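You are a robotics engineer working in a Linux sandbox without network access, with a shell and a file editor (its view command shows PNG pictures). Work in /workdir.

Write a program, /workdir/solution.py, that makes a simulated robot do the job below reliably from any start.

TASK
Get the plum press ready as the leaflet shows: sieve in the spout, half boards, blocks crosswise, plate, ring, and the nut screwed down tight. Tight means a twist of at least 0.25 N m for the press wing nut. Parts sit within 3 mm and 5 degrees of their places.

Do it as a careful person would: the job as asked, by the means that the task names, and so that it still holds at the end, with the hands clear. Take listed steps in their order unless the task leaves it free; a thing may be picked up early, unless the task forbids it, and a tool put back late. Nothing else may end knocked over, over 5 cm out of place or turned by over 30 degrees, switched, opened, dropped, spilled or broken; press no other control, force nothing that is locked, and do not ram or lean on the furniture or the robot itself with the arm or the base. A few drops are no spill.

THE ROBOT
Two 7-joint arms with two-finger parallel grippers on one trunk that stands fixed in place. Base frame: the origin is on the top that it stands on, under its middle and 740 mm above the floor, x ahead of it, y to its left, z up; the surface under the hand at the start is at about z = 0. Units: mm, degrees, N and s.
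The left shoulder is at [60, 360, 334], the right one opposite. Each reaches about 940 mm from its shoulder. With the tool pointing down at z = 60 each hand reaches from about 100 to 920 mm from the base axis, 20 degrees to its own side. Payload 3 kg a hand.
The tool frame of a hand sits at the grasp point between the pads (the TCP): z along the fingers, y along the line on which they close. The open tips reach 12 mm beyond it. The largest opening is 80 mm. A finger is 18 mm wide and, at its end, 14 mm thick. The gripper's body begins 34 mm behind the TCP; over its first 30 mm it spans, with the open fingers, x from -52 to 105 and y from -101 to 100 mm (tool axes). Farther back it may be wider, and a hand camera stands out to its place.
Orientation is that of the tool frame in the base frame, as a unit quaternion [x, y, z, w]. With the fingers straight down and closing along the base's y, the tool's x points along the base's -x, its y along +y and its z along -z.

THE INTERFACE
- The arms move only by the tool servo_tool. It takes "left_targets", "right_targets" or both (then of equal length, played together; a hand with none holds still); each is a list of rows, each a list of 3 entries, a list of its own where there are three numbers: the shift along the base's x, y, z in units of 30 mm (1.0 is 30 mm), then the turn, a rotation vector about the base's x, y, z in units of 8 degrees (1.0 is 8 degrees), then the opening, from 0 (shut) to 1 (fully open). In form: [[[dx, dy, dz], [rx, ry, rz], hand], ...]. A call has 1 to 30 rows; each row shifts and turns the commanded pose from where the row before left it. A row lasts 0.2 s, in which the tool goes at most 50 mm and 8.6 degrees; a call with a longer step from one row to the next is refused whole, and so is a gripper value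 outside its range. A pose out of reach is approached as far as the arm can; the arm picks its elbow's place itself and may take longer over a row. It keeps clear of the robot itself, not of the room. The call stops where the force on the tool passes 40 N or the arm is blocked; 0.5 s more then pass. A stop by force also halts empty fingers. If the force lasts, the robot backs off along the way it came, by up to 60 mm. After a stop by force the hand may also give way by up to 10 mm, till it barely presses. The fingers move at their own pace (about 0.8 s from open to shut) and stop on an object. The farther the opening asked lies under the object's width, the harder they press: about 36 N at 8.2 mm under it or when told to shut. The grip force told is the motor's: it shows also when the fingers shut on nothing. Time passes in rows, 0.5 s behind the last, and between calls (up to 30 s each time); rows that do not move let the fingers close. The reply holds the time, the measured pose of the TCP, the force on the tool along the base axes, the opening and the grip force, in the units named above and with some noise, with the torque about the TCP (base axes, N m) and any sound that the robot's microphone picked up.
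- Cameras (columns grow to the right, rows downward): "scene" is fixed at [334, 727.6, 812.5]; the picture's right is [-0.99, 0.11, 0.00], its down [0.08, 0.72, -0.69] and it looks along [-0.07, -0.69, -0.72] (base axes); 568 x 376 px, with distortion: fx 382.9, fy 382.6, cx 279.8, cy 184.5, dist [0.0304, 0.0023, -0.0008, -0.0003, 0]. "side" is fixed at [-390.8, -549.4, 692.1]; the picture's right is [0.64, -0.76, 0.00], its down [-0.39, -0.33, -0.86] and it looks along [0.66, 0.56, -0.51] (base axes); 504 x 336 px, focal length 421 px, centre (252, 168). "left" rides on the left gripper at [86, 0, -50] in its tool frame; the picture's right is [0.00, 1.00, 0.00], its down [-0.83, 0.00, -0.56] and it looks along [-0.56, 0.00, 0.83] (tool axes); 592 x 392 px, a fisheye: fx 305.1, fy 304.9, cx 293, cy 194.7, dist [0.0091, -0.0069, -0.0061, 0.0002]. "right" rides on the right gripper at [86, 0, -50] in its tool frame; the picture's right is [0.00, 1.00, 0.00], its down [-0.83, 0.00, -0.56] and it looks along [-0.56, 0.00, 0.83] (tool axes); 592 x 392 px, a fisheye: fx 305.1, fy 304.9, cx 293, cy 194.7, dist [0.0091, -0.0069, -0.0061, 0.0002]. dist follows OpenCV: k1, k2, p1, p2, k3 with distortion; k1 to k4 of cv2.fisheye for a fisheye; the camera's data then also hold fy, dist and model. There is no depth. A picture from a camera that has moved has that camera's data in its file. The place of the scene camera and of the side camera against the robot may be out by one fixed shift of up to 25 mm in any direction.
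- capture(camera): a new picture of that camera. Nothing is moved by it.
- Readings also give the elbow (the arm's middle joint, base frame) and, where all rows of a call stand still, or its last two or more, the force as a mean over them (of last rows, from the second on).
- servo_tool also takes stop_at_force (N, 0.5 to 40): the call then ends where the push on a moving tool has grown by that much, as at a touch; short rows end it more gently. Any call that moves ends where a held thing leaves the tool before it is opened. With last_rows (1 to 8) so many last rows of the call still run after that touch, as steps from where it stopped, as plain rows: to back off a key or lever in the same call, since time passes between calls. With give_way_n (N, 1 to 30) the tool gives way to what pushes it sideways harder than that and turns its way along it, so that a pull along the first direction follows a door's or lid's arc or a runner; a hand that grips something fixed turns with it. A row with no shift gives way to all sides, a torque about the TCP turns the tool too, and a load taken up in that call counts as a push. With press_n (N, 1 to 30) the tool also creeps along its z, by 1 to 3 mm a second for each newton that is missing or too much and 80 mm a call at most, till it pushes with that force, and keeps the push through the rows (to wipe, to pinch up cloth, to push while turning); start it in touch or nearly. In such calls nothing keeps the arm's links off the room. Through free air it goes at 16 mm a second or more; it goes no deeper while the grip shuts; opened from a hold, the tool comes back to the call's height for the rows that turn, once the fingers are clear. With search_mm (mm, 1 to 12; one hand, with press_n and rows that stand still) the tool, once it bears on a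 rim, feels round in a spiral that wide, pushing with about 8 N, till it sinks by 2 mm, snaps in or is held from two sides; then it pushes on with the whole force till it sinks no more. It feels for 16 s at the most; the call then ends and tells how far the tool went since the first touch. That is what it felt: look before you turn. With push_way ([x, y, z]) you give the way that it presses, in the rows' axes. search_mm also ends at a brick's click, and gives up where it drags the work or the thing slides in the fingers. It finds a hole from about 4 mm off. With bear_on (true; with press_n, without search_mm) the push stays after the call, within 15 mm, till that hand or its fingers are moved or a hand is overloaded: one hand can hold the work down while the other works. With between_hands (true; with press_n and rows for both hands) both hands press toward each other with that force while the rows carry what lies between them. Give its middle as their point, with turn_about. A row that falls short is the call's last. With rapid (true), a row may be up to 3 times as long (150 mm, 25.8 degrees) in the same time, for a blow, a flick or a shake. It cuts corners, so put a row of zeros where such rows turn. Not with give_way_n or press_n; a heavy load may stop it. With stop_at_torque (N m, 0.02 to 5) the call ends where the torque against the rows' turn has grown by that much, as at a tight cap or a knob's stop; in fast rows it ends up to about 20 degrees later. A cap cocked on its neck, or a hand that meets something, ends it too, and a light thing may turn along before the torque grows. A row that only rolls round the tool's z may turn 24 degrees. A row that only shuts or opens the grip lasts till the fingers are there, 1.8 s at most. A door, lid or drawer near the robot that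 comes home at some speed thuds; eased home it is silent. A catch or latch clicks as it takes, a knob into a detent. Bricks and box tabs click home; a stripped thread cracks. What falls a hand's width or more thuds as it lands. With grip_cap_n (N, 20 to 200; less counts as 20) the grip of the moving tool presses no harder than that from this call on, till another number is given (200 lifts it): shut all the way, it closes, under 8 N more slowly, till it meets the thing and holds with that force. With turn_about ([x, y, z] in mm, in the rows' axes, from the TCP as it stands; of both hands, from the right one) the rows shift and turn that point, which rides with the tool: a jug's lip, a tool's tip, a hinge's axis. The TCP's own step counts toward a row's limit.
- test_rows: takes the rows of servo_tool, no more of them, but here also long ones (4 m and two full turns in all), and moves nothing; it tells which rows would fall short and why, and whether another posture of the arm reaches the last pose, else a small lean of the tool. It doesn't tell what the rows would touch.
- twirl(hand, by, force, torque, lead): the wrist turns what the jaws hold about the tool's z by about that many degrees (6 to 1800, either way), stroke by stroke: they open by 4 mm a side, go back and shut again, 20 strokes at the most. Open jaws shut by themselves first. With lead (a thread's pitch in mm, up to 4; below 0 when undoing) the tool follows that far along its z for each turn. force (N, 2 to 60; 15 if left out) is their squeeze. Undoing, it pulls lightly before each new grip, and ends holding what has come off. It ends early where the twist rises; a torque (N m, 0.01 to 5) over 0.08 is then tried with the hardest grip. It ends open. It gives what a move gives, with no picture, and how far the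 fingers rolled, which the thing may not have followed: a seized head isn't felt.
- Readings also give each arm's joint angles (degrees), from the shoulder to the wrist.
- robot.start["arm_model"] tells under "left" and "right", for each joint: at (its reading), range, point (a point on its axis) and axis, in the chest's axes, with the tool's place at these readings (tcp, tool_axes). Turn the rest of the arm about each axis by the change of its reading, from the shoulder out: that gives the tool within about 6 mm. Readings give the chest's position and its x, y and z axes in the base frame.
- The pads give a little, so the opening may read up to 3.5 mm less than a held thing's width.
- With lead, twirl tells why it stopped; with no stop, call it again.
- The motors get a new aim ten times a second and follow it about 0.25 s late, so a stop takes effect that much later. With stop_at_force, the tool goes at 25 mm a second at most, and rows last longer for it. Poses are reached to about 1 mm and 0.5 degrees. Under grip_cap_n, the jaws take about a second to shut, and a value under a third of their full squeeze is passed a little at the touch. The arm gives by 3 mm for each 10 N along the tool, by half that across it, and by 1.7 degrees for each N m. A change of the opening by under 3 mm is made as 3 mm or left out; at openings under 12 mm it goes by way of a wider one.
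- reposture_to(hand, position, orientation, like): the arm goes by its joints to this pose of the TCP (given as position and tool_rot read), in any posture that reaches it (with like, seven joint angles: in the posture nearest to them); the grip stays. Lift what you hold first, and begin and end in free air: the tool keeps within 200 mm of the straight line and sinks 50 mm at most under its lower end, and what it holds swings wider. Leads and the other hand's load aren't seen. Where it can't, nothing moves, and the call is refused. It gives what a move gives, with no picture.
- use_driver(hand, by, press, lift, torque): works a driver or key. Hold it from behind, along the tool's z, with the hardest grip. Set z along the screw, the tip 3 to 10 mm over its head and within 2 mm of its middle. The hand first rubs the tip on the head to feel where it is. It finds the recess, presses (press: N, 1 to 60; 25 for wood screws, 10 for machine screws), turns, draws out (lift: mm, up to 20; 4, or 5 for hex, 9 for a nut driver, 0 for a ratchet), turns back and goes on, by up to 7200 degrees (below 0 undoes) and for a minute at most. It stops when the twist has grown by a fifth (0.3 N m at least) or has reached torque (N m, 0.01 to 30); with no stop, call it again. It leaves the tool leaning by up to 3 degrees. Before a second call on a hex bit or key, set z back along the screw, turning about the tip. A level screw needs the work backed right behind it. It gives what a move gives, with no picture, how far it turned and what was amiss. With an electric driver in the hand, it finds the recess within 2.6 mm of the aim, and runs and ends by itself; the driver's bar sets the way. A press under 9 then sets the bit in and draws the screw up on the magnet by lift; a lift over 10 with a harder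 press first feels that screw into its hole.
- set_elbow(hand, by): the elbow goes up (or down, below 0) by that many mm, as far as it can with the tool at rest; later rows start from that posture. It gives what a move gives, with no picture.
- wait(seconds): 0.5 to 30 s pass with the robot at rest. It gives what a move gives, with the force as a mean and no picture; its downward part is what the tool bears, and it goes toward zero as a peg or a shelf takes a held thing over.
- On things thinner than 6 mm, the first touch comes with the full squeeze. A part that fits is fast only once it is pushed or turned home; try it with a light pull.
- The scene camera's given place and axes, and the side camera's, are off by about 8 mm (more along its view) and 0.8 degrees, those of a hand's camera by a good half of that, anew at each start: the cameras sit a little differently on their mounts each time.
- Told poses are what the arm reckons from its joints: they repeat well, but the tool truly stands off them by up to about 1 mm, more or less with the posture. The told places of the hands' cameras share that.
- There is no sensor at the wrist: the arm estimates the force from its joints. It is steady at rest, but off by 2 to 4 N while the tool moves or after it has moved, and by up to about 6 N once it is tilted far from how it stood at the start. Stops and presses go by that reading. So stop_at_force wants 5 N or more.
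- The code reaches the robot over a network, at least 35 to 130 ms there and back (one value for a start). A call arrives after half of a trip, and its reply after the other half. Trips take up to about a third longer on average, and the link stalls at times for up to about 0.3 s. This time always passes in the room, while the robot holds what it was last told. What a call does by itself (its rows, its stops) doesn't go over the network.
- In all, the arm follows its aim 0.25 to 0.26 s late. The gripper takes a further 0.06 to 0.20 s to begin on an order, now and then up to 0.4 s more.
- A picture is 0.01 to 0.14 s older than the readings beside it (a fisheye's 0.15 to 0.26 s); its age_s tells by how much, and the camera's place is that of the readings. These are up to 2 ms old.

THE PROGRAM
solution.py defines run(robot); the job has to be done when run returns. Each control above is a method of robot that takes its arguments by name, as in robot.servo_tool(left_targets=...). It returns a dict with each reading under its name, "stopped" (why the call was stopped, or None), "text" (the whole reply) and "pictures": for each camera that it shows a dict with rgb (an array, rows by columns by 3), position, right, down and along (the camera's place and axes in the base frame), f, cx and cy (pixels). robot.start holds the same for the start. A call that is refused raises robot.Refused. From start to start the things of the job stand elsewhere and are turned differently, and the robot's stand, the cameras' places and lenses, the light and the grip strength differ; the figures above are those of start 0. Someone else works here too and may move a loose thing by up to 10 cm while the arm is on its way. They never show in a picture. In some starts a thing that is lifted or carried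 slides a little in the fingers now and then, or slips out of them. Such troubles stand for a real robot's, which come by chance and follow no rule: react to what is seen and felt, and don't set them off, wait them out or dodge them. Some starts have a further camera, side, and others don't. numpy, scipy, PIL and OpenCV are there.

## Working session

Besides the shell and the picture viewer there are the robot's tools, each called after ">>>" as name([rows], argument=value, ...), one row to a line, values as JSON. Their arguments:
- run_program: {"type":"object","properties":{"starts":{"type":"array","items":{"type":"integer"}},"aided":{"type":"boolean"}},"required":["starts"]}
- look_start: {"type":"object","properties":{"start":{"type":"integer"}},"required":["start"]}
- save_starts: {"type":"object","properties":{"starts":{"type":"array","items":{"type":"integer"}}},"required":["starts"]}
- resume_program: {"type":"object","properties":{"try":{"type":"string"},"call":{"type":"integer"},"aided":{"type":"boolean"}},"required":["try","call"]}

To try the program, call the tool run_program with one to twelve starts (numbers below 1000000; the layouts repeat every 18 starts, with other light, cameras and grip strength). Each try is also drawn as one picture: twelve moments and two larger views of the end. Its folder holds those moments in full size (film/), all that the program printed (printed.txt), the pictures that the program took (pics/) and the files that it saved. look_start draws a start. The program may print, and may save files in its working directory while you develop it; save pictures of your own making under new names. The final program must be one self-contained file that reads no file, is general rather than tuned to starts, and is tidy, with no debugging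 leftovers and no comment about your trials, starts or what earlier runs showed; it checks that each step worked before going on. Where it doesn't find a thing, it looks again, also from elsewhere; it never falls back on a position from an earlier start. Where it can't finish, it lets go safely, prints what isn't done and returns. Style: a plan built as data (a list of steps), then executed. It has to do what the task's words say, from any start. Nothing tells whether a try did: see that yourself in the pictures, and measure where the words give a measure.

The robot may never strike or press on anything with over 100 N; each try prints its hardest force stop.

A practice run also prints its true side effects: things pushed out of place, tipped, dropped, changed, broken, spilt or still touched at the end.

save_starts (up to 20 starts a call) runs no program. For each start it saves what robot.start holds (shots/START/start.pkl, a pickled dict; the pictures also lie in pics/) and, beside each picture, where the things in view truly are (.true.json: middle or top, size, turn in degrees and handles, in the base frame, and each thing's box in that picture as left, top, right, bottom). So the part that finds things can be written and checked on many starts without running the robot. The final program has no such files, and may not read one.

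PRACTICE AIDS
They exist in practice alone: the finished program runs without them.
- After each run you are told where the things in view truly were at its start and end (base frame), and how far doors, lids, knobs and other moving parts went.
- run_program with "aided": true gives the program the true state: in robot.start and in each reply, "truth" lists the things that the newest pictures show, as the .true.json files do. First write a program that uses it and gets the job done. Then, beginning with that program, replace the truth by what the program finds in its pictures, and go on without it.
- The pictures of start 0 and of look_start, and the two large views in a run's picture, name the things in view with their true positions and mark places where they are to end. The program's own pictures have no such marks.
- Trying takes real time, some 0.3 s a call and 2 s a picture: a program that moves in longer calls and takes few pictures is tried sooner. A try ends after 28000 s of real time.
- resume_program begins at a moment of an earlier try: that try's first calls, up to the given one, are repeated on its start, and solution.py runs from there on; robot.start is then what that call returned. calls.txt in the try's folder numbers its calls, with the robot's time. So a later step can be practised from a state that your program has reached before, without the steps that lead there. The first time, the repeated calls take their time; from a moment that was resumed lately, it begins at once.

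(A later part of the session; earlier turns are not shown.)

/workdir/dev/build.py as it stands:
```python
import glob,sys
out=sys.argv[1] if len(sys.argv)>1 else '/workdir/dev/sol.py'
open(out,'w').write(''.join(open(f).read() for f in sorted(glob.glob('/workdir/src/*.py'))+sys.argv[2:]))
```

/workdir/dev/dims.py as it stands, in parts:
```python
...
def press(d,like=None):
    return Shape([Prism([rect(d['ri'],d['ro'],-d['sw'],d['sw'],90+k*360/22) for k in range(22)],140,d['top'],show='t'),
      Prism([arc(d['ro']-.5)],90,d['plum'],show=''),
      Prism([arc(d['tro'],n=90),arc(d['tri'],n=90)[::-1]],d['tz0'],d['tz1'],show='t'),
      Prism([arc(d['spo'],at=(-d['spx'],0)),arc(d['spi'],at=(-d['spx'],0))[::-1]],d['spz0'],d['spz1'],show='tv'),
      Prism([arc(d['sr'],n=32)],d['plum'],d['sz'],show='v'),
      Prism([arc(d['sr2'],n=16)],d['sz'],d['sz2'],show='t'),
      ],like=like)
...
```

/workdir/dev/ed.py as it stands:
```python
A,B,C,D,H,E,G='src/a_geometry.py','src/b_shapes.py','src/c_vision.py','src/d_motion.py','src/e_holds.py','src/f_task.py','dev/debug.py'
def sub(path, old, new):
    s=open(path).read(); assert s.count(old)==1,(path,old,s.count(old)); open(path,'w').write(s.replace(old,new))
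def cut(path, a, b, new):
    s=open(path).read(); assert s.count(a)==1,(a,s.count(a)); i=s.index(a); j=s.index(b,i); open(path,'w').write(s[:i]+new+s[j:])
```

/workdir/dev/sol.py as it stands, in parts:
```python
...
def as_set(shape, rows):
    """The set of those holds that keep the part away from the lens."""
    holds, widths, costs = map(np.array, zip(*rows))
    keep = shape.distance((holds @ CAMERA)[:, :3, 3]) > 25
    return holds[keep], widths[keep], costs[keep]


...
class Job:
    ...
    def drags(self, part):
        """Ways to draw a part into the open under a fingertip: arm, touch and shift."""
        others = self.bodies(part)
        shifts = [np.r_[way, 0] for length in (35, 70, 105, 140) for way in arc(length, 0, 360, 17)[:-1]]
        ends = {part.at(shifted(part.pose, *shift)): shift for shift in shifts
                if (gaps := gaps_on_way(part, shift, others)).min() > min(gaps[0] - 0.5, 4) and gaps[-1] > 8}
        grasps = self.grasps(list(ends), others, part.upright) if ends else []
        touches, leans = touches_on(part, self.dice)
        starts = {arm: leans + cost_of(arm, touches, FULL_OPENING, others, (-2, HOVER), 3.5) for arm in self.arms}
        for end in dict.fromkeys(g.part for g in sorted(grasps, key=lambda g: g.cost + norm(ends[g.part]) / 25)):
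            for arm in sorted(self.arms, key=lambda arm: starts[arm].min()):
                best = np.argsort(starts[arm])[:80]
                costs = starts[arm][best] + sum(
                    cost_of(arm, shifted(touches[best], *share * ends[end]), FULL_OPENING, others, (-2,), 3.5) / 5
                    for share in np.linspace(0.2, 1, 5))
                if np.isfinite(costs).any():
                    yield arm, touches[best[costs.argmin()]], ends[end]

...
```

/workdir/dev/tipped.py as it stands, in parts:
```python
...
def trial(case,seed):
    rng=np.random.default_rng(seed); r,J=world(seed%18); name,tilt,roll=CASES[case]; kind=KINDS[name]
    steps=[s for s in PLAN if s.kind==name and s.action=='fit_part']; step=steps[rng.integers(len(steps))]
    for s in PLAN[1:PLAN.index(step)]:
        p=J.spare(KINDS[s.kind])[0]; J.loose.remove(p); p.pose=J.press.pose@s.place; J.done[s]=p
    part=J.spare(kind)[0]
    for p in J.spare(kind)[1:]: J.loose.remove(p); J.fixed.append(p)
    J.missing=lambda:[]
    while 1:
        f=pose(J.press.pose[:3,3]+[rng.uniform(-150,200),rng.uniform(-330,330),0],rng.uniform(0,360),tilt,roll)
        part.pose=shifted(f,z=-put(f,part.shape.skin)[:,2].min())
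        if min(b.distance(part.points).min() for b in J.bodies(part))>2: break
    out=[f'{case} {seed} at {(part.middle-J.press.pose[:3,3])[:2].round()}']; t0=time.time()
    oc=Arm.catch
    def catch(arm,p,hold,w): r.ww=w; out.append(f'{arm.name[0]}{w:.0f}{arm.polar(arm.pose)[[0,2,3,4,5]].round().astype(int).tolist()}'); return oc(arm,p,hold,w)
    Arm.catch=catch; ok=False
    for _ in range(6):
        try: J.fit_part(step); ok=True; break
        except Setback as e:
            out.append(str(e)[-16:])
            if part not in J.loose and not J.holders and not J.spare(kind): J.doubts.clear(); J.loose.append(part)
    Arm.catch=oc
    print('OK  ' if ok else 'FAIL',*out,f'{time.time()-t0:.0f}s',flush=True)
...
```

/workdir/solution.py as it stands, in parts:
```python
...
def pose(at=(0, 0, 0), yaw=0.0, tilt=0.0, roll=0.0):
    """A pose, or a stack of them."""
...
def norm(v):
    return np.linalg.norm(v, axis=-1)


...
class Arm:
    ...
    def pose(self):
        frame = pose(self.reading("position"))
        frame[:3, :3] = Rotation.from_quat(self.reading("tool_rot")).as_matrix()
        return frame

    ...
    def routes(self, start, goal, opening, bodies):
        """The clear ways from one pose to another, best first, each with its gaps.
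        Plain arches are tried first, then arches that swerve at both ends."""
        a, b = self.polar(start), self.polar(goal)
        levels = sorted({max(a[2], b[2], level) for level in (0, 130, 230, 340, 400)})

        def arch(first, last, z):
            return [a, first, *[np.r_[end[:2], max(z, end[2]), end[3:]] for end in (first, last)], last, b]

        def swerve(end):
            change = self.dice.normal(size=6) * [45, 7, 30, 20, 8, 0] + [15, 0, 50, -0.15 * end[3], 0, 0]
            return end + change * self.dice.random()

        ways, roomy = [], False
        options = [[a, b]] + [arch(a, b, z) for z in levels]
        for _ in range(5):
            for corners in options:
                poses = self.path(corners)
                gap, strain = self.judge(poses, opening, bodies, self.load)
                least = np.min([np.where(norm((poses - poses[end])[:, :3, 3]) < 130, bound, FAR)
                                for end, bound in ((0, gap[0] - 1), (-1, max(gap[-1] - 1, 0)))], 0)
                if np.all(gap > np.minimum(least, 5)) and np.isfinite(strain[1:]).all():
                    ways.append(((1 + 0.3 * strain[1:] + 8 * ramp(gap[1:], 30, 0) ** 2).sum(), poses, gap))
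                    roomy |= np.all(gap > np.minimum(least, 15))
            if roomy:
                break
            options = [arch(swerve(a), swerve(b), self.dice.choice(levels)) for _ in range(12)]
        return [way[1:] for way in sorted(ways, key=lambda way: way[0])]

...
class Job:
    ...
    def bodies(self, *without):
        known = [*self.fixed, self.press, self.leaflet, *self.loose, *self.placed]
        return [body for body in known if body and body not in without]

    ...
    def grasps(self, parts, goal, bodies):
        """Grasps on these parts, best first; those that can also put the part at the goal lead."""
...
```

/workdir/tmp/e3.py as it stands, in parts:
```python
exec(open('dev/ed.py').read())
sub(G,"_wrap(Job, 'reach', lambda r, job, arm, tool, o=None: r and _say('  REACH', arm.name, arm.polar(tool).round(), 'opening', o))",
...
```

View /workdir/tmp/o.png

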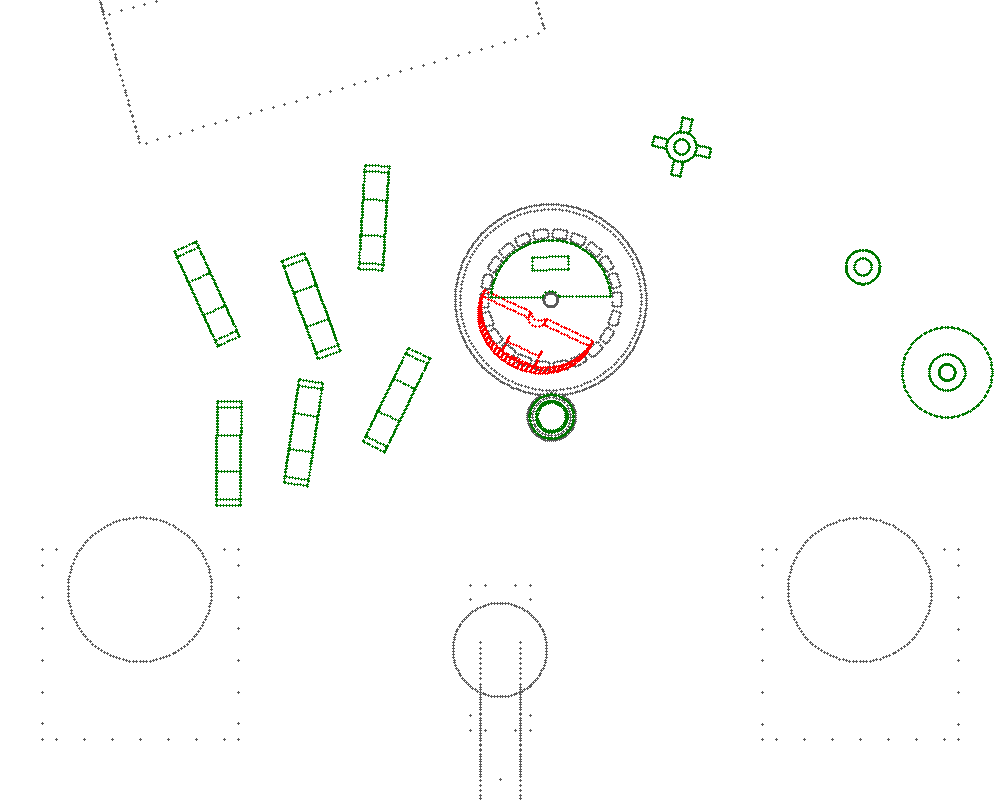

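```bash
cd /workdir && cat > tmp/e4.py <<'E'
exec(open('dev/ed.py').read())
sub(E,'''        grasps = self.grasps(list(ends), others, part.upright) if ends else []
''','''        if not ends or not (grasps := self.grasps(list(ends), others, part.upright)):
            return
''')
sub(H,'''    holds, widths, costs = map(np.array, zip(*rows))
''','''    holds, widths, costs = map(np.array, zip(*rows))
''')
sub('dev/tipped.py',"for b in J.bodies(part))>2: break","for b in J.bodies(part))>2 and norm((part.middle-J.press.pose[:3,3])[:2])>115: break")
sub('dev/tipped.py',"for _ in range(6):","for _ in range(5):")
sub('dev/tipped.py',"            if part not in J.loose and","            if 'got at' in str(e): break\n            if part not in J.loose and")
E
python tmp/e4.py; python dev/build.py; python dev/build.py solution.py dev/debug.py
export OMP_NUM_THREADS=1 OPENBLAS_NUM_THREADS=1; (nohup nice python dev/tipped.py of:3:18 bs:4:14 ss:4:10 nf:3:9 > tmp/a.txt 2>&1 &)
```

```text
(no output)
```

>>> run_program(starts=[100,101,102,103,104,105,106,107,108,109])

```text
start 100: the program ran to its end; ended at 740 s after 453 calls; force stops 0; side effects: none; picture: runs/024_start100/film.png
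truly, at the start (base frame, mm): half board middle [183.0, -148.0, 14.0], turned -87.0 degrees; half board middle [276.0, -159.0, 14.0], turned -73.0 degrees; notched block middle [234.0, 144.0, 11.0], turned -6.0 degrees; notched block middle [243.0, 210.0, 11.0], turned -8.0 degrees; notched block middle [283.0, 342.0, 11.0], turned 15.0 degrees; notched block middle [421.0, 171.0, 11.0], turned 9.0 degrees; notched block middle [404.0, 237.0, 11.0], turned 2.0 degrees; notched block middle [414.0, 291.0, 11.0], turned 9.0 degrees; pressure plate middle [218.0, -333.0, 11.0], turned -102.0 degrees; thrust ring middle [396.0, -353.0, 5.0], turned -70.0 degrees; juice sieve middle [440.0, -207.0, 15.0], turned -81.0 degrees; press wing nut middle [563.0, -72.0, 12.0], turned -90.0 degrees; press leaflet middle [607.0, 331.0, 133.0], turned -96.0 degrees
truly, at the end (base frame, mm): half board middle [319.0, 1.0, 178.0], turned 89.0 degrees; half board middle [381.0, 0.0, 178.0], turned -90.0 degrees; notched block middle [351.0, 33.0, 223.0], turned 180.0 degrees; notched block middle [350.0, -32.0, 223.0], turned -1.0 degrees; notched block middle [350.0, -32.0, 189.0], turned 0.0 degrees; notched block middle [318.0, 0.0, 206.0], turned -90.0 degrees; notched block middle [381.0, 0.0, 206.0], turned -90.0 degrees; notched block middle [350.0, 32.0, 189.0], turned 0.0 degrees; pressure plate middle [350.0, 0.0, 244.0], turned -58.0 degrees; thrust ring middle [350.0, 1.0, 259.0], turned -10.0 degrees; juice sieve middle [233.0, 0.0, 99.0], turned 100.0 degrees; press wing nut middle [350.0, 0.0, 276.0], turned -28.0 degrees
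The press is ready.

start 101: the program ran to its end; ended at 748 s after 450 calls; force stops 0; side effects: none; picture: runs/024_start101/film.png
truly, at the start (base frame, mm): half board middle [178.0, -275.0, 14.0], turned -87.0 degrees; half board middle [455.0, -330.0, 14.0], turned -98.0 degrees; notched block middle [376.0, -27.0, 11.0], turned 10.0 degrees; notched block middle [212.0, 62.0, 11.0], turned 9.0 degrees; notched block middle [147.0, 118.0, 11.0], turned -4.0 degrees; notched block middle [404.0, 31.0, 11.0], turned -3.0 degrees; notched block middle [282.0, 113.0, 11.0], turned 2.0 degrees; notched block middle [295.0, 198.0, 11.0], turned 36.0 degrees; pressure plate middle [162.0, -485.0, 11.0], turned -74.0 degrees; thrust ring middle [318.0, -483.0, 5.0], turned -114.0 degrees; juice sieve middle [370.0, -392.0, 15.0], turned -75.0 degrees; press wing nut middle [573.0, -261.0, 12.0], turned -69.0 degrees; press leaflet middle [623.0, 27.0, 133.0], turned -90.0 degrees
truly, at the end (base frame, mm): half board middle [319.0, -150.0, 178.0], turned 90.0 degrees; half board middle [381.0, -150.0, 178.0], turned -90.0 degrees; notched block middle [350.0, -118.0, 223.0], turned -1.0 degrees; notched block middle [382.0, -150.0, 206.0], turned -90.0 degrees; notched block middle [318.0, -150.0, 206.0], turned -91.0 degrees; notched block middle [350.0, -182.0, 223.0], turned 0.0 degrees; notched block middle [350.0, -119.0, 189.0], turned 0.0 degrees; notched block middle [349.0, -183.0, 189.0], turned 0.0 degrees; pressure plate middle [350.0, -150.0, 244.0], turned 31.0 degrees; thrust ring middle [350.0, -151.0, 259.0], turned -54.0 degrees; juice sieve middle [233.0, -149.0, 99.0], turned 90.0 degrees; press wing nut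 middle [350.0, -150.0, 276.0], turned -34.0 degrees
near half board: the board had to be drawn into the open
The press is ready.

start 102: the program ran to its end; ended at 763 s after 479 calls; force stops 0; side effects: none; picture: runs/024_start102/film.png
truly, at the start (base frame, mm): half board middle [176.0, -260.0, 14.0], turned -85.0 degrees; half board middle [296.0, -268.0, 14.0], turned -121.0 degrees; notched block middle [218.0, 69.0, 11.0], turned -14.0 degrees; notched block middle [196.0, 160.0, 11.0], turned 16.0 degrees; notched block middle [225.0, 279.0, 11.0], turned -11.0 degrees; notched block middle [467.0, 124.0, 11.0], turned -11.0 degrees; notched block middle [344.0, 96.0, 11.0], turned -31.0 degrees; notched block middle [437.0, 267.0, 11.0], turned 40.0 degrees; pressure plate middle [283.0, -444.0, 11.0], turned -89.0 degrees; thrust ring middle [479.0, -395.0, 5.0], turned -89.0 degrees; juice sieve middle [480.0, -338.0, 15.0], turned -98.0 degrees; press wing nut middle [448.0, -236.0, 12.0], turned -71.0 degrees; press leaflet middle [668.0, 150.0, 133.0], turned -81.0 degrees
truly, at the end (base frame, mm): half board middle [319.0, -49.0, 178.0], turned 90.0 degrees; half board middle [381.0, -50.0, 178.0], turned -90.0 degrees; notched block middle [349.0, -83.0, 223.0], turned -180.0 degrees; notched block middle [350.0, -18.0, 189.0], turned 0.0 degrees; notched block middle [349.0, -83.0, 189.0], turned 0.0 degrees; notched block middle [382.0, -50.0, 206.0], turned -90.0 degrees; notched block middle [350.0, -18.0, 223.0], turned 180.0 degrees; notched block middle [318.0, -50.0, 206.0], turned -90.0 degrees; pressure plate middle [350.0, -49.0, 244.0], turned -15.0 degrees; thrust ring middle [349.0, -50.0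, 259.0], turned 8.0 degrees; juice sieve middle [233.0, -50.0, 99.0], turned -14.0 degrees; press wing nut middle [350.0, -50.0, 276.0], turned 56.0 degrees
plate: the plate slipped out of the hand
The press is ready.

start 103: the program ran to its end; ended at 838 s after 514 calls; force stops 0; side effects: none; picture: runs/024_start103/film.png
truly, at the start (base frame, mm): half board middle [212.0, -234.0, 14.0], turned -89.0 degrees; half board middle [359.0, -216.0, 14.0], turned -65.0 degrees; notched block middle [255.0, 56.0, 11.0], turned 39.0 degrees; notched block middle [249.0, 146.0, 11.0], turned 10.0 degrees; notched block middle [175.0, 232.0, 11.0], turned -19.0 degrees; notched block middle [401.0, 109.0, 11.0], turned -3.0 degrees; notched block middle [395.0, 192.0, 11.0], turned 7.0 degrees; notched block middle [312.0, 289.0, 11.0], turned -17.0 degrees; pressure plate middle [281.0, -403.0, 11.0], turned -114.0 degrees; thrust ring middle [404.0, -398.0, 5.0], turned -64.0 degrees; juice sieve middle [518.0, -338.0, 15.0], turned -108.0 degrees; press wing nut middle [484.0, -232.0, 12.0], turned -67.0 degrees
truly, at the end (base frame, mm): half board middle [381.0, -50.0, 178.0], turned -90.0 degrees; half board middle [319.0, -49.0, 178.0], turned 89.0 degrees; notched block middle [350.0, -18.0, 223.0], turned 0.0 degrees; notched block middle [318.0, -50.0, 206.0], turned -90.0 degrees; notched block middle [350.0, -18.0, 189.0], turned 0.0 degrees; notched block middle [350.0, -82.0, 223.0], turned 0.0 degrees; notched block middle [382.0, -50.0, 206.0], turned -90.0 degrees; notched block middle [350.0, -82.0, 189.0], turned 0.0 degrees; pressure plate middle [349.0, -50.0, 244.0], turned -39.0 degrees; thrust ring middle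 [350.0, -50.0, 259.0], turned -20.0 degrees; juice sieve middle [233.0, -50.0, 99.0], turned 73.0 degrees; press wing nut middle [350.0, -50.0, 276.0], turned -28.0 degrees
layer 3, block 1: the block slipped out of the hand
layer 3, block 2: the block had to be drawn into the open
The press is ready.

start 104: the program ran to its end; ended at 916 s after 482 calls; force stops 0; side effects: none; picture: runs/024_start104/film.png
truly, at the start (base frame, mm): half board middle [248.0, -25.0, 14.0], turned -122.0 degrees; half board middle [357.0, -64.0, 14.0], turned -87.0 degrees; notched block middle [193.0, 248.0, 11.0], turned -29.0 degrees; notched block middle [277.0, 339.0, 11.0], turned -23.0 degrees; notched block middle [217.0, 416.0, 11.0], turned 0.0 degrees; notched block middle [472.0, 205.0, 11.0], turned 25.0 degrees; notched block middle [464.0, 318.0, 11.0], turned -13.0 degrees; notched block middle [377.0, 441.0, 11.0], turned -21.0 degrees; pressure plate middle [159.0, -155.0, 11.0], turned -90.0 degrees; thrust ring middle [288.0, -167.0, 5.0], turned -75.0 degrees; juice sieve middle [463.0, -26.0, 15.0], turned -79.0 degrees; press wing nut middle [471.0, 56.0, 12.0], turned -73.0 degrees; press leaflet middle [666.0, 415.0, 133.0], turned -93.0 degrees
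truly, at the end (base frame, mm): half board middle [319.0, 150.0, 178.0], turned 90.0 degrees; half board middle [381.0, 151.0, 178.0], turned -90.0 degrees; notched block middle [349.0, 182.0, 223.0], turned 0.0 degrees; notched block middle [350.0, 118.0, 223.0], turned 0.0 degrees; notched block middle [350.0, 181.0, 189.0], turned 0.0 degrees; notched block middle [318.0, 150.0, 206.0], turned -90.0 degrees; notched block middle [382.0, 150.0, 206.0], turned -90.0 degrees; notched block middle [350.0, 118.0, 189.0], turned 0.0 degrees; pressure plate middle [349.0, 150.0, 244.0], turned -45.0 degrees; thrust ring middle [350.0, 150.0, 259.0], turned -61.0 degrees; juice sieve middle [234.0, 150.0, 99.0], turned -18.0 degrees; press wing nut middle [350.0, 150.0, 276.0], turned -32.0 degrees
layer 3, block 1: the part had to change its hold
layer 3, block 2: the block had to be drawn into the open
layer 3, block 2: the block had to be drawn into the open
The press is ready.

start 105: the program ran to its end; ended at 814 s after 471 calls; force stops 0; side effects: none; picture: runs/024_start105/film.png
truly, at the start (base frame, mm): half board middle [198.0, -139.0, 14.0], turned -74.0 degrees; half board middle [320.0, -212.0, 14.0], turned -86.0 degrees; notched block middle [187.0, 139.0, 11.0], turned -17.0 degrees; notched block middle [134.0, 221.0, 11.0], turned 25.0 degrees; notched block middle [276.0, 350.0, 11.0], turned 4.0 degrees; notched block middle [319.0, 138.0, 11.0], turned 22.0 degrees; notched block middle [344.0, 235.0, 11.0], turned 0.0 degrees; notched block middle [317.0, 287.0, 11.0], turned -9.0 degrees; pressure plate middle [207.0, -364.0, 11.0], turned -109.0 degrees; thrust ring middle [353.0, -346.0, 5.0], turned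 -120.0 degrees; juice sieve middle [473.0, -264.0, 15.0], turned -114.0 degrees; press wing nut middle [419.0, -171.0, 12.0], turned -73.0 degrees; press leaflet middle [582.0, 350.0, 133.0], turned -72.0 degrees
truly, at the end (base frame, mm): half board middle [269.0, 0.0, 178.0], turned 90.0 degrees; half board middle [332.0, -1.0, 178.0], turned -90.0 degrees; notched block middle [301.0, -32.0, 223.0], turned 180.0 degrees; notched block middle [300.0, 32.0, 223.0], turned 0.0 degrees; notched block middle [299.0, -33.0, 189.0], turned 0.0 degrees; notched block middle [300.0, 32.0, 189.0], turned 0.0 degrees; notched block middle [332.0, -1.0, 206.0], turned -90.0 degrees; notched block middle [267.0, 0.0, 206.0], turned -90.0 degrees; pressure plate middle [300.0, 0.0, 244.0], turned -49.0 degrees; thrust ring middle [300.0, 0.0, 259.0], turned -91.0 degrees; juice sieve middle [183.0, 0.0, 99.0], turned 81.0 degrees; press wing nut middle [300.0, 0.0, 276.0], turned -30.0 degrees; press leaflet middle [582.0, 350.0, 133.0], turned -72.0 degrees
near half board: the part had to change its hold
layer 3, block 2: the block had to be drawn into the open
The press is ready.

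start 106: the program ran to its end; ended at 1070 s after 662 calls; force stops 0; side effects: none; picture: runs/024_start106/film.png
truly, at the start (base frame, mm): half board middle [66.0, -140.0, 14.0], turned -121.0 degrees; half board middle [441.0, -74.0, 14.0], turned -54.0 degrees; notched block middle [165.0, 85.0, 11.0], turned 0.0 degrees; notched block middle [104.0, 132.0, 11.0], turned 0.0 degrees; notched block middle [154.0, 222.0, 11.0], turned 9.0 degrees; notched block middle [402.0, 177.0, 11.0], turned 3.0 degrees; notched block middle [371.0, 238.0, 11.0], turned 4.0 degrees; notched block middle [308.0, 350.0, 11.0], turned -18.0 degrees; pressure plate middle [206.0, -366.0, 11.0], turned -125.0 degrees; thrust ring middle [259.0, -238.0, 5.0], turned -111.0 degrees; juice sieve middle [417.0, -324.0, 15.0], turned -55.0 degrees; press wing nut middle [441.0, -193.0, 12.0], turned -84.0 degrees; press leaflet middle [623.0, 368.0, 133.0], turned -88.0 degrees
truly, at the end (base frame, mm): half board middle [268.0, 1.0, 178.0], turned 89.0 degrees; half board middle [331.0, -1.0, 178.0], turned -90.0 degrees; notched block middle [300.0, 32.0, 223.0], turned -180.0 degrees; notched block middle [300.0, -32.0, 223.0], turned 180.0 degrees; notched block middle [267.0, 0.0, 206.0], turned -90.0 degrees; notched block middle [300.0, 32.0, 189.0], turned 0.0 degrees; notched block middle [332.0, -1.0, 206.0], turned -90.0 degrees; notched block middle [300.0, -32.0, 189.0], turned 0.0 degrees; pressure plate middle [301.0, -1.0, 244.0], turned -34.0 degrees; thrust ring middle [299.0, 0.0, 259.0], turned -54.0 degrees; juice sieve middle [183.0, 0.0, 99.0], turned 165.0 degrees; press wing nut middle [300.0, 0.0, 276.0], turned -27.0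 degrees
sieve in the spout: the sieve is not where it was
sieve in the spout: the sieve slipped out of the hand
far half board: the board slipped out of the hand
near half board: the part had to change its hold
layer 3, block 1: the block was not to be seen in the hand
ring: the ring did not go in
The press is ready.

start 107: the program ran to its end; ended at 819 s after 482 calls; force stops 0; side effects: none; picture: runs/024_start107/film.png
truly, at the start (base frame, mm): half board middle [235.0, -282.0, 14.0], turned -82.0 degrees; half board middle [350.0, -213.0, 14.0], turned -104.0 degrees; notched block middle [254.0, 83.0, 11.0], turned 19.0 degrees; notched block middle [180.0, 171.0, 11.0], turned -22.0 degrees; notched block middle [162.0, 261.0, 11.0], turned 10.0 degrees; notched block middle [407.0, 91.0, 11.0], turned 15.0 degrees; notched block middle [379.0, 173.0, 11.0], turned 30.0 degrees; notched block middle [307.0, 281.0, 11.0], turned -4.0 degrees; pressure plate middle [265.0, -425.0, 11.0], turned -102.0 degrees; thrust ring middle [368.0, -335.0, 5.0], turned -124.0 degrees; juice sieve middle [567.0, -257.0, 15.0], turned -79.0 degrees; press wing nut middle [466.0, -229.0, 12.0], turned -61.0 degrees; press leaflet middle [691.0, 193.0, 133.0], turned -87.0 degrees
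truly, at the end (base frame, mm): half board middle [382.0, -49.0, 178.0], turned -90.0 degrees; half board middle [319.0, -50.0, 178.0], turned 90.0 degrees; notched block middle [350.0, -18.0, 223.0], turned 0.0 degrees; notched block middle [317.0, -50.0, 206.0], turned -90.0 degrees; notched block middle [350.0, -82.0, 223.0], turned 0.0 degrees; notched block middle [381.0, -50.0, 206.0], turned -90.0 degrees; notched block middle [350.0, -18.0, 189.0], turned 0.0 degrees; notched block middle [350.0, -82.0, 189.0], turned 0.0 degrees; pressure plate middle [350.0, -49.0, 244.0], turned -44.0 degrees; thrust ring middle [350.0, -50.0, 259.0], turned -93.0 degrees; juice sieve middle [233.0, -50.0, 99.0], turned 87.0 degrees; press wing nut middle [350.0, -50.0, 276.0], turned 56.0 degrees
layer 3, block 2: the block is not where it was
layer 3, block 2: the block had to be drawn into the open
layer 3, block 2: the block has shifted
The press is ready.

start 108: the program ran to its end; ended at 859 s after 507 calls; force stops 0; side effects: none; picture: runs/024_start108/film.png
truly, at the start (base frame, mm): half board middle [169.0, -170.0, 14.0], turned -71.0 degrees; half board middle [388.0, -116.0, 14.0], turned -73.0 degrees; notched block middle [140.0, 132.0, 11.0], turned 33.0 degrees; notched block middle [231.0, 238.0, 11.0], turned 0.0 degrees; notched block middle [224.0, 303.0, 11.0], turned 9.0 degrees; notched block middle [288.0, 172.0, 11.0], turned -15.0 degrees; notched block middle [354.0, 246.0, 11.0], turned 3.0 degrees; notched block middle [347.0, 301.0, 11.0], turned 3.0 degrees; pressure plate middle [230.0, -385.0, 11.0], turned -112.0 degrees; thrust ring middle [248.0, -282.0, 5.0], turned -82.0 degrees; juice sieve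 middle [291.0, -204.0, 15.0], turned -81.0 degrees; press wing nut middle [515.0, -136.0, 12.0], turned -83.0 degrees; press leaflet middle [569.0, 227.0, 133.0], turned -104.0 degrees
truly, at the end (base frame, mm): half board middle [268.0, 0.0, 178.0], turned 91.0 degrees; half board middle [332.0, -1.0, 178.0], turned -90.0 degrees; notched block middle [301.0, 31.0, 223.0], turned 180.0 degrees; notched block middle [268.0, 0.0, 206.0], turned -90.0 degrees; notched block middle [300.0, 32.0, 189.0], turned 0.0 degrees; notched block middle [300.0, -32.0, 223.0], turned 180.0 degrees; notched block middle [332.0, -1.0, 206.0], turned -90.0 degrees; notched block middle [300.0, -32.0, 189.0], turned 0.0 degrees; pressure plate middle [301.0, -1.0, 244.0], turned -22.0 degrees; thrust ring middle [300.0, -1.0, 259.0], turned -8.0 degrees; juice sieve middle [183.0, 0.0, 99.0], turned 115.0 degrees; press wing nut middle [300.0, 0.0, 276.0], turned -118.0 degrees
layer 3, block 2: the left arm was held up: stopped in row 13 (left hand): the arm was blocked (arm near the robot's body); the commanded pose is now the measured one
layer 3, block 2: the part had to change its hold
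nut on the spindle: the nut is not where it was
The press is ready.

start 109: the program ran to its end; ended at 1001 s after 617 calls; force stops 0; side effects: none; picture: runs/024_start109/film.png
truly, at the start (base frame, mm): half board middle [170.0, 10.0, 14.0], turned -79.0 degrees; half board middle [373.0, -56.0, 14.0], turned -99.0 degrees; notched block middle [169.0, 235.0, 11.0], turned 12.0 degrees; notched block middle [278.0, 324.0, 11.0], turned 33.0 degrees; notched block middle [182.0, 456.0, 11.0], turned -1.0 degrees; notched block middle [411.0, 310.0, 11.0], turned -42.0 degrees; notched block middle [403.0, 391.0, 11.0], turned 7.0 degrees; notched block middle [382.0, 478.0, 11.0], turned 0.0 degrees; pressure plate middle [174.0, -208.0, 11.0], turned -59.0 degrees; thrust ring middle [429.0, -203.0, 5.0], turned -99.0 degrees; juice sieve middle [585.0, -20.0, 15.0], turned -70.0 degrees; press wing nut middle [459.0, 45.0, 12.0], turned -94.0 degrees; press leaflet middle [590.0, 341.0, 133.0], turned -90.0 degrees
truly, at the end (base frame, mm): half board middle [319.0, 151.0, 178.0], turned 89.0 degrees; half board middle [381.0, 150.0, 178.0], turned -90.0 degrees; notched block middle [351.0, 182.0, 223.0], turned -1.0 degrees; notched block middle [382.0, 150.0, 206.0], turned -90.0 degrees; notched block middle [317.0, 151.0, 206.0], turned -90.0 degrees; notched block middle [347.0, 118.0, 223.0], turned 179.0 degrees; notched block middle [349.0, 182.0, 189.0], turned 0.0 degrees; notched block middle [349.0, 117.0, 189.0], turned 0.0 degrees; pressure plate middle [350.0, 149.0, 244.0], turned -44.0 degrees; thrust ring middle [350.0, 150.0, 259.0], turned -70.0 degrees; juice sieve middle [233.0, 150.0, 99.0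], turned 35.0 degrees; press wing nut middle [350.0, 150.0, 276.0], turned -36.0 degrees
near half board: the board is not where it was
layer 1, block 2: the block slipped out of the hand
layer 3, block 2: the block had to be drawn into the open
layer 3, block 2: the part had to change its hold
ring: the ring slipped out of the hand
The press is ready.
```

```bash
cd /workdir && cp solution.py tmp/solution_024.py && cat tmp/a.txt; grep -n "STEP layer 3" runs/024_start109/debug.txt; awk '/STEP layer 3, block 1/,/STEP ring/' runs/024_start109/debug.txt | cut -c1-190 | grep -v travel | tail -62
```

```text
OK   of 3 at [ -19. -144.] r57[296, 26, 22, -9, -14] l14[488, 393, 58, 46, 32]  change its hold  change its hold r14[223, 29, -60, 52, 0] 35s
OK   of 4 at [  74. -114.] wn into the open r57[383, 31, -8, 6, -21] l38[791, 199, -49, -50, -7]  change its hold  change its hold l14[339, 30, -13, 30, 0] 96s
OK   of 5 at [  47. -162.] r57[389, 31, 35, -8, 21] l38[773, 169, 15, -4, -53]  change its hold 44s
FAIL of 6 at [-10. 143.]  can't be got at 50s
FAIL of 7 at [104. 203.]  can't be got at 24s
OK   of 8 at [ 204. -153.] r57[526, 32, -12, 19, -22] l38[306, 383, 37, 71, -41]  change its hold 17s
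OK   of 9 at [ 140. -299.] r57[434, 31, 64, -8, 21] l38[759, 323, 11, -24, -39]  change its hold 24s
OK   of 10 at [  17. -272.] r58[316, 31, -45, 13, -21] l38[791, 304, -41, -49, -27]  change its hold  change its hold l14[336, 30, -65, 30, 0] 39s
OK   of 11 at [ -46. -272.] r59[260, 27, 12, 45, -19] l38[293, 249, -26, -14, -109]  change its hold  change its hold l38[384, 30, 98, 45, 0] 32s
OK   of 12 at [ 196. -174.] r57[508, 32, -33, 17, 21] l38[726, 384, 50, -58, -89]  change its hold  change its hold l14[338, 30, 60, 30, 0] 22s
OK   of 13 at [  45. -284.] r59[346, 28, 13, 19, -14] l38[355, 419, -1, 40, -74]  change its hold 15s
OK   of 14 at [  90. -315.] r58[438, 31, -62, -5, -20] l38[583, 248, -18, 24, 110]  change its hold  change its hold l38[438, 30, -2, 45, 0] 36s
OK   of 15 at [169. -93.] l59[602, 28, -20, 23, 15] r38[358, 206, 0, -12, 121]  change its hold  change its hold r14[450, 30, -53, 30, 0] 23s
OK   of 16 at [  92. -340.] r59[323, 27, 31, 39, -17] l38[748, 411, 15, 46, -90]  change its hold  change its hold l14[382, 30, -3, 30, 0] 38s
OK   of 17 at [-121. -213.] r59[205, 28, 52, 25, 15] l38[381, 310, 43, -55, -112]  change its hold  change its hold l14[357, 30, 60, 30, 0] 62s
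OK   bs 4 at [ 34. 305.] l22[325, 16, 30, 45, 0] r24[691, 378, 63, 19, -83]  change its hold 30s
OK   bs 5 at [144.  13.] wn into the open l22[625, 18, -40, 38, 0] r24[389, 327, 20, 15, 53]  change its hold 242s
OK   bs 6 at [-142. -200.] r22[344, 18, 61, 28, 0] l24[570, 184, -71, -4, 59]  change its hold 23s
OK   bs 7 at [-45. 236.] l22[247, 16, -4, 45, 0] r24[466, 217, 47, 48, -94]  change its hold 20s
OK   bs 8 at [ 185. -122.] r22[512, 23, 81, -31, 0] l24[759, 229, 78, 8, -19]  change its hold 20s
OK   bs 9 at [ 176. -302.] r22[466, 18, -23, 28, 0] l24[720, 212, -83, -5, 10]  change its hold 15s
OK   bs 10 at [  19. -236.] r22[333, 18, 46, 28, 0] l24[718, 208, -95, -4, 4]  change its hold 24s
OK   bs 11 at [ -64. -242.] r22[225, 28, -71, 47, 0] l24[416, 129, -2, -15, -53]  change its hold  change its hold l24[387, 22, -9, 38, 0] 47s
OK   bs 12 at [ 191. -210.] r22[490, 22, 53, 17, 0] l24[410, 418, -40, -21, -21]  change its hold 10s
OK   bs 13 at [-130.  303.] l22[201, 19, 68, 48, 0] r24[259, 379, -1, 56, 29]  change its hold 9s
OK   ss 4 at [178.  -6.] r30[621, 33, -62, 42, -18] l44[721, 296, 86, 9, 6]  change its hold 19s
OK   ss 5 at [130. 217.] l29[432, 32, 25, -1, 20] r44[487, 192, -89, 8, -66]  change its hold 9s
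OK   ss 6 at [  74. -106.] r44[543, 25, -73, 48, 0] l44[664, 173, -88, 43, 42]  change its hold  change its hold r44[308, 33, -2, 20, 0] 36s
OK   ss 7 at [ -81. -141.] r44[407, 30, -17, -18, 0] 1s
OK   ss 8 at [135. 255.] l29[443, 35, -16, 8, 20] r44[396, 270, 54, -71, 65]  change its hold 11s
OK   ss 9 at [ 146. -130.] r29[469, 35, 20, 12, 20] l44[297, 244, 18, -18, -110]  change its hold 10s
OK   nf 3 at [-120. -174.] r58[213, 23, -21, 27, 0] l58[219, 270, 2, -39, -107]  change its hold 10s
OK   nf 4 at [180.   7.] r58[630, 16, -50, 45, 0] l58[677, 165, -42, -11, 25]  change its hold 8s
OK   nf 5 at [ -50. -294.] r58[248, 18, 33, 41, 0] l58[280, 265, -10, -10, -118]  change its hold 8s
OK   nf 6 at [-19. 322.] l58[296, 18, 25, 22, 0] r58[366, 165, -58, -70, 169]  change its hold 8s
OK   nf 7 at [ 69. 262.] l58[363, 17, 1, 32, 0] r58[352, 231, 20, -42, 127]  change its hold 8s
OK   nf 8 at [-36. 322.] l58[270, 17, -46, 34, 0] r58[259, 255, -23, -22, 114]  change its hold 7s
270:[332 450] STEP layer 3, block 1
299:[367 511] STEP layer 3, block 2
311:[379 572] STEP layer 3, block 2
329:[401 644] STEP layer 3, block 2
[373 560]   jaws 80.0 -> 79.7 F [ 1.  -1.3 -1.5]
[373 560]   REACH left [138. -46.  66.  35.  24.  41.] opening 80.0
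[375 562]    fit block  0.98 moved [ 0.3 -0.6  0.   0.   0.  -0.1] at [168.4 235.3  -0.2] pic 375 
[377 564]   STOPPED servo_tool stopped in row 9 (left hand): the force on the tool changed by as much as was asked; the commanded pose now lies on the row's line, as far along as the tool go
[377 566]   slide left err [-0.7 -1.   1.7  0.1 -0.1  0.1] F [-0.7 -0.7  1.7] w 79.0 stopped in row 9 (left hand): the force on the tool changed by as much as was asked; the commanded pose n
[378 571]   slide left err [ 0.8  1.4 -0.7 -0.1  0.2 -0. ] F [0.3 4.9 9.4] w 77.5 None
[379 572] SETBACK Setback('the block had to be drawn into the open')
[379 572] STEP layer 3, block 2
[384 587]   jaws 37.0 -> 36.9 F [0.5 0.7 1.3]
[385 593]   REACH right [502.  83.  21. -71.  10.   0.] opening 37.0
[385 593]   GRASP 13.0 ('block [129. 140.  11.] tilt 0', np.int64(24), np.float64(19.8))
[387 594]    fit block  0.92 moved [-0.1 -2.1 -0.   0.   0.   0.1] at [128.9 137.6  -0.2] pic 387 
[389 597]   slide right err [0.5 0.7 0.4 0.  0.2 0. ] F [-0.8 -0.2  0.3] w 36.9 None
[390 598]   jaws 0 -> 23.6 F [-0.4 -0.3  0.6]
[393 601]    fit block in hand 0.88 moved [-0.7 -0.9 -0.2  0.2  0.2 -0. ] at [128.6 136.7  44.8] pic 393 
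[395 636]   REACH right [369.  46.  22.  14.  10.  -0.] opening None
[397 637]    fit block in hand 0.84 moved [-1.   0.  -0.   0.3  0.   0. ] at [318.8 -88.5  45.3] pic 397 
[399 638]   STOPPED servo_tool stopped in row 6 (right hand): the force on the tool changed by as much as was asked; the commanded pose now lies on the row's line, as far along as the tool g
[399 640]   slide right err [ 0.5 -0.1  0.4 -0.   0.1 -0. ] F [0.5 0.2 2.2] w 23.6 stopped in row 6 (right hand): the force on the tool changed by as much as was asked; the commanded pose no
[400 642]   jaws 31.6 -> 31.6 F [0.2 0.1 1.6]
[401 644]   SET_ASIDE True
[401 644] SETBACK Setback('the part had to change its hold')
[401 644] STEP layer 3, block 2
[404 647]   jaws 37.0 -> 36.6 F [-0.3 -0.9  0.2]
[404 647]   REACH right [397.  47.  22.  13.  20.   0.] opening 37.0
[404 647]   GRASP 13.0 ('block [320. -89.  10.] tilt 0', np.int64(24), np.float64(9.8))
[406 648]    fit block  0.98 moved [ 0.5 -0.   0.2  0.  -0.  -0.1] at [320.1 -89.2  -0.4] pic 406 
[408 651]   slide right err [ 0.1  0.6  0.3 -0.3 -0.1  0.1] F [0.9 0.5 1.3] w 36.6 None
[409 652]   jaws 0 -> 23.6 F [0.3 0.8 1.1]
[412 655]    fit block in hand 0.98 moved [ 0.3  0.  -0.7  0.1 -0.1 -0.6] at [320.6 -89.   44.3] pic 412 
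[416 660]    fit block in hand 0.88 moved [ 0.6 -0.1  0.5  0.1  0.3 -0. ] at [350.1 182.7 294.8] pic 416 
[416 660]    fit press  0.89 moved [ 0.5 -1.5 -0.6  0.   0.   0.1] at [349.7 149.5  -0.6] pic 416 
[417 661]   slide right err [-0.7 -0.1  0.3  0.1  0.   0.1] F [-1.2  0.7 -0.4] w 23.6 None
[419 662]    fit block in hand 0.90 moved [ 0.3 -0.  -0.5 -0.  -0.1  0. ] at [349.8 181.4 293.8] pic 419 
[419 662]    fit press  0.88 moved [ 0.6 -1.5 -0.7  0.   0.   0. ] at [349.9 149.5  -0.7] pic 419 
[420 666]   slide right err [ 0.1 -0.3 -0.7 -0.  -0.  -0.3] F [-0.1 -0.2 -0.1] w 23.6 None
[422 667]    fit block in hand 0.90 moved [-0.4 -0.   0.3  0.   0.   0.1] at [349.7 181.5 233.2] pic 422 
[422 667]    fit press  0.86 moved [ 0.6 -1.4 -0.6  0.   0.   0. ] at [349.9 149.5  -0.6] pic 422 
[424 670]   slide right err [ 0.6  0.4  1.   0.   0.1 -0.1] F [-1.1  0.   5.5] w 23.6 None
[425 671]   jaws 31.6 -> 31.6 F [-0.7  0.1  1.6]
[428 674]    fit block  1.00 moved [-0.2 -0.3  0.4  0.2  0.3 -0. ] at [350.2 181.6 211.9]  pic 428
[428 674]    fit press  0.90 moved [ 0.6 -1.7 -0.4  0.   0.   0. ] at [349.9 149.3  -0.4] pic 428 
[428 674]   ERROR block [0.6 0.5] [0.4 0.3 0.2]
[428 674] STEP plate
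[431 683]   jaws 49.0 -> 48.7 F [1.3 1.1 1.2]
[431 683]   REACH right [194.  54.  22.   6.  52.   0.] opening 49.0
[431 683]   GRASP 13.0 ('plate [ 173. -207.    9.] tilt 0', np.int64(36), np.float64(4.6))
[433 684]    fit plate  0.77 moved [ 1.5 -1.2  0.5  0.   0.   0. ] at [ 174.1 -208.5   -0.7] pic 433 
[435 687]   slide right err [-0.2  0.4  0.3  0.1 -0.  -0.1] F [0.5 0.7 0.6] w 48.7 None
[436 688]   jaws 0 -> 35.6 F [0.3 0.7 0.8]
[439 691]    fit plate in hand 0.97 moved [ 0.1 -0.5  0.3  0.1 -0.   0.1] at [ 173.8 -209.4   45. ] pic 439 
[443 698]    fit plate in hand 0.94 moved [-0.1 -0.2 -0.2 -0.2 -0.1 -0. ] at [349.2 151.2 295. ] pic 443 
[443 698]    fit press  0.73 moved [ 0.7 -1.8  0.   0.   0.   0. ] at [349.9 149.2   0. ] pic 443 best of 9
[444 700]   slide right err [ 0.6  0.4 -0.3 -0.4 -0.  -0. ] F [-0.1 -0.4 -3.8] w 35.6 None
[446 701]    fit plate in hand 0.96 moved [ 0.   0.2 -0.   0.2  0.1  0. ] at [350.6 149.6 294.2] pic 446 
[446 701]    fit press  0.80 moved [ 0.7 -1.6  0.   0.   0.   0. ] at [349.9 149.3   0. ] pic 446 
[448 707]   slide right err [ 0.4 -0.5  0.6  0.2 -0.1 -0.1] F [ 0.5  0.  -1.2] w 35.6 None
[449 708]   jaws 43.6 -> 43.7 F [0.9 0.8 1.3]
[452 711]    fit plate  0.80 moved [-0.3 -0.2  0.1 -0.2  0.2  0. ] at [350.  148.7 233.7]  pic 452
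[452 711]    fit press  0.87 moved [ 0.6 -1.8  0.   0.   0.  -0. ] at [349.9 149.2   0. ] pic 452 
[452 711]   ERROR plate [0.6 0.1] [ 0.1 -0.5 -0.3]
[452 711] STEP ring
```

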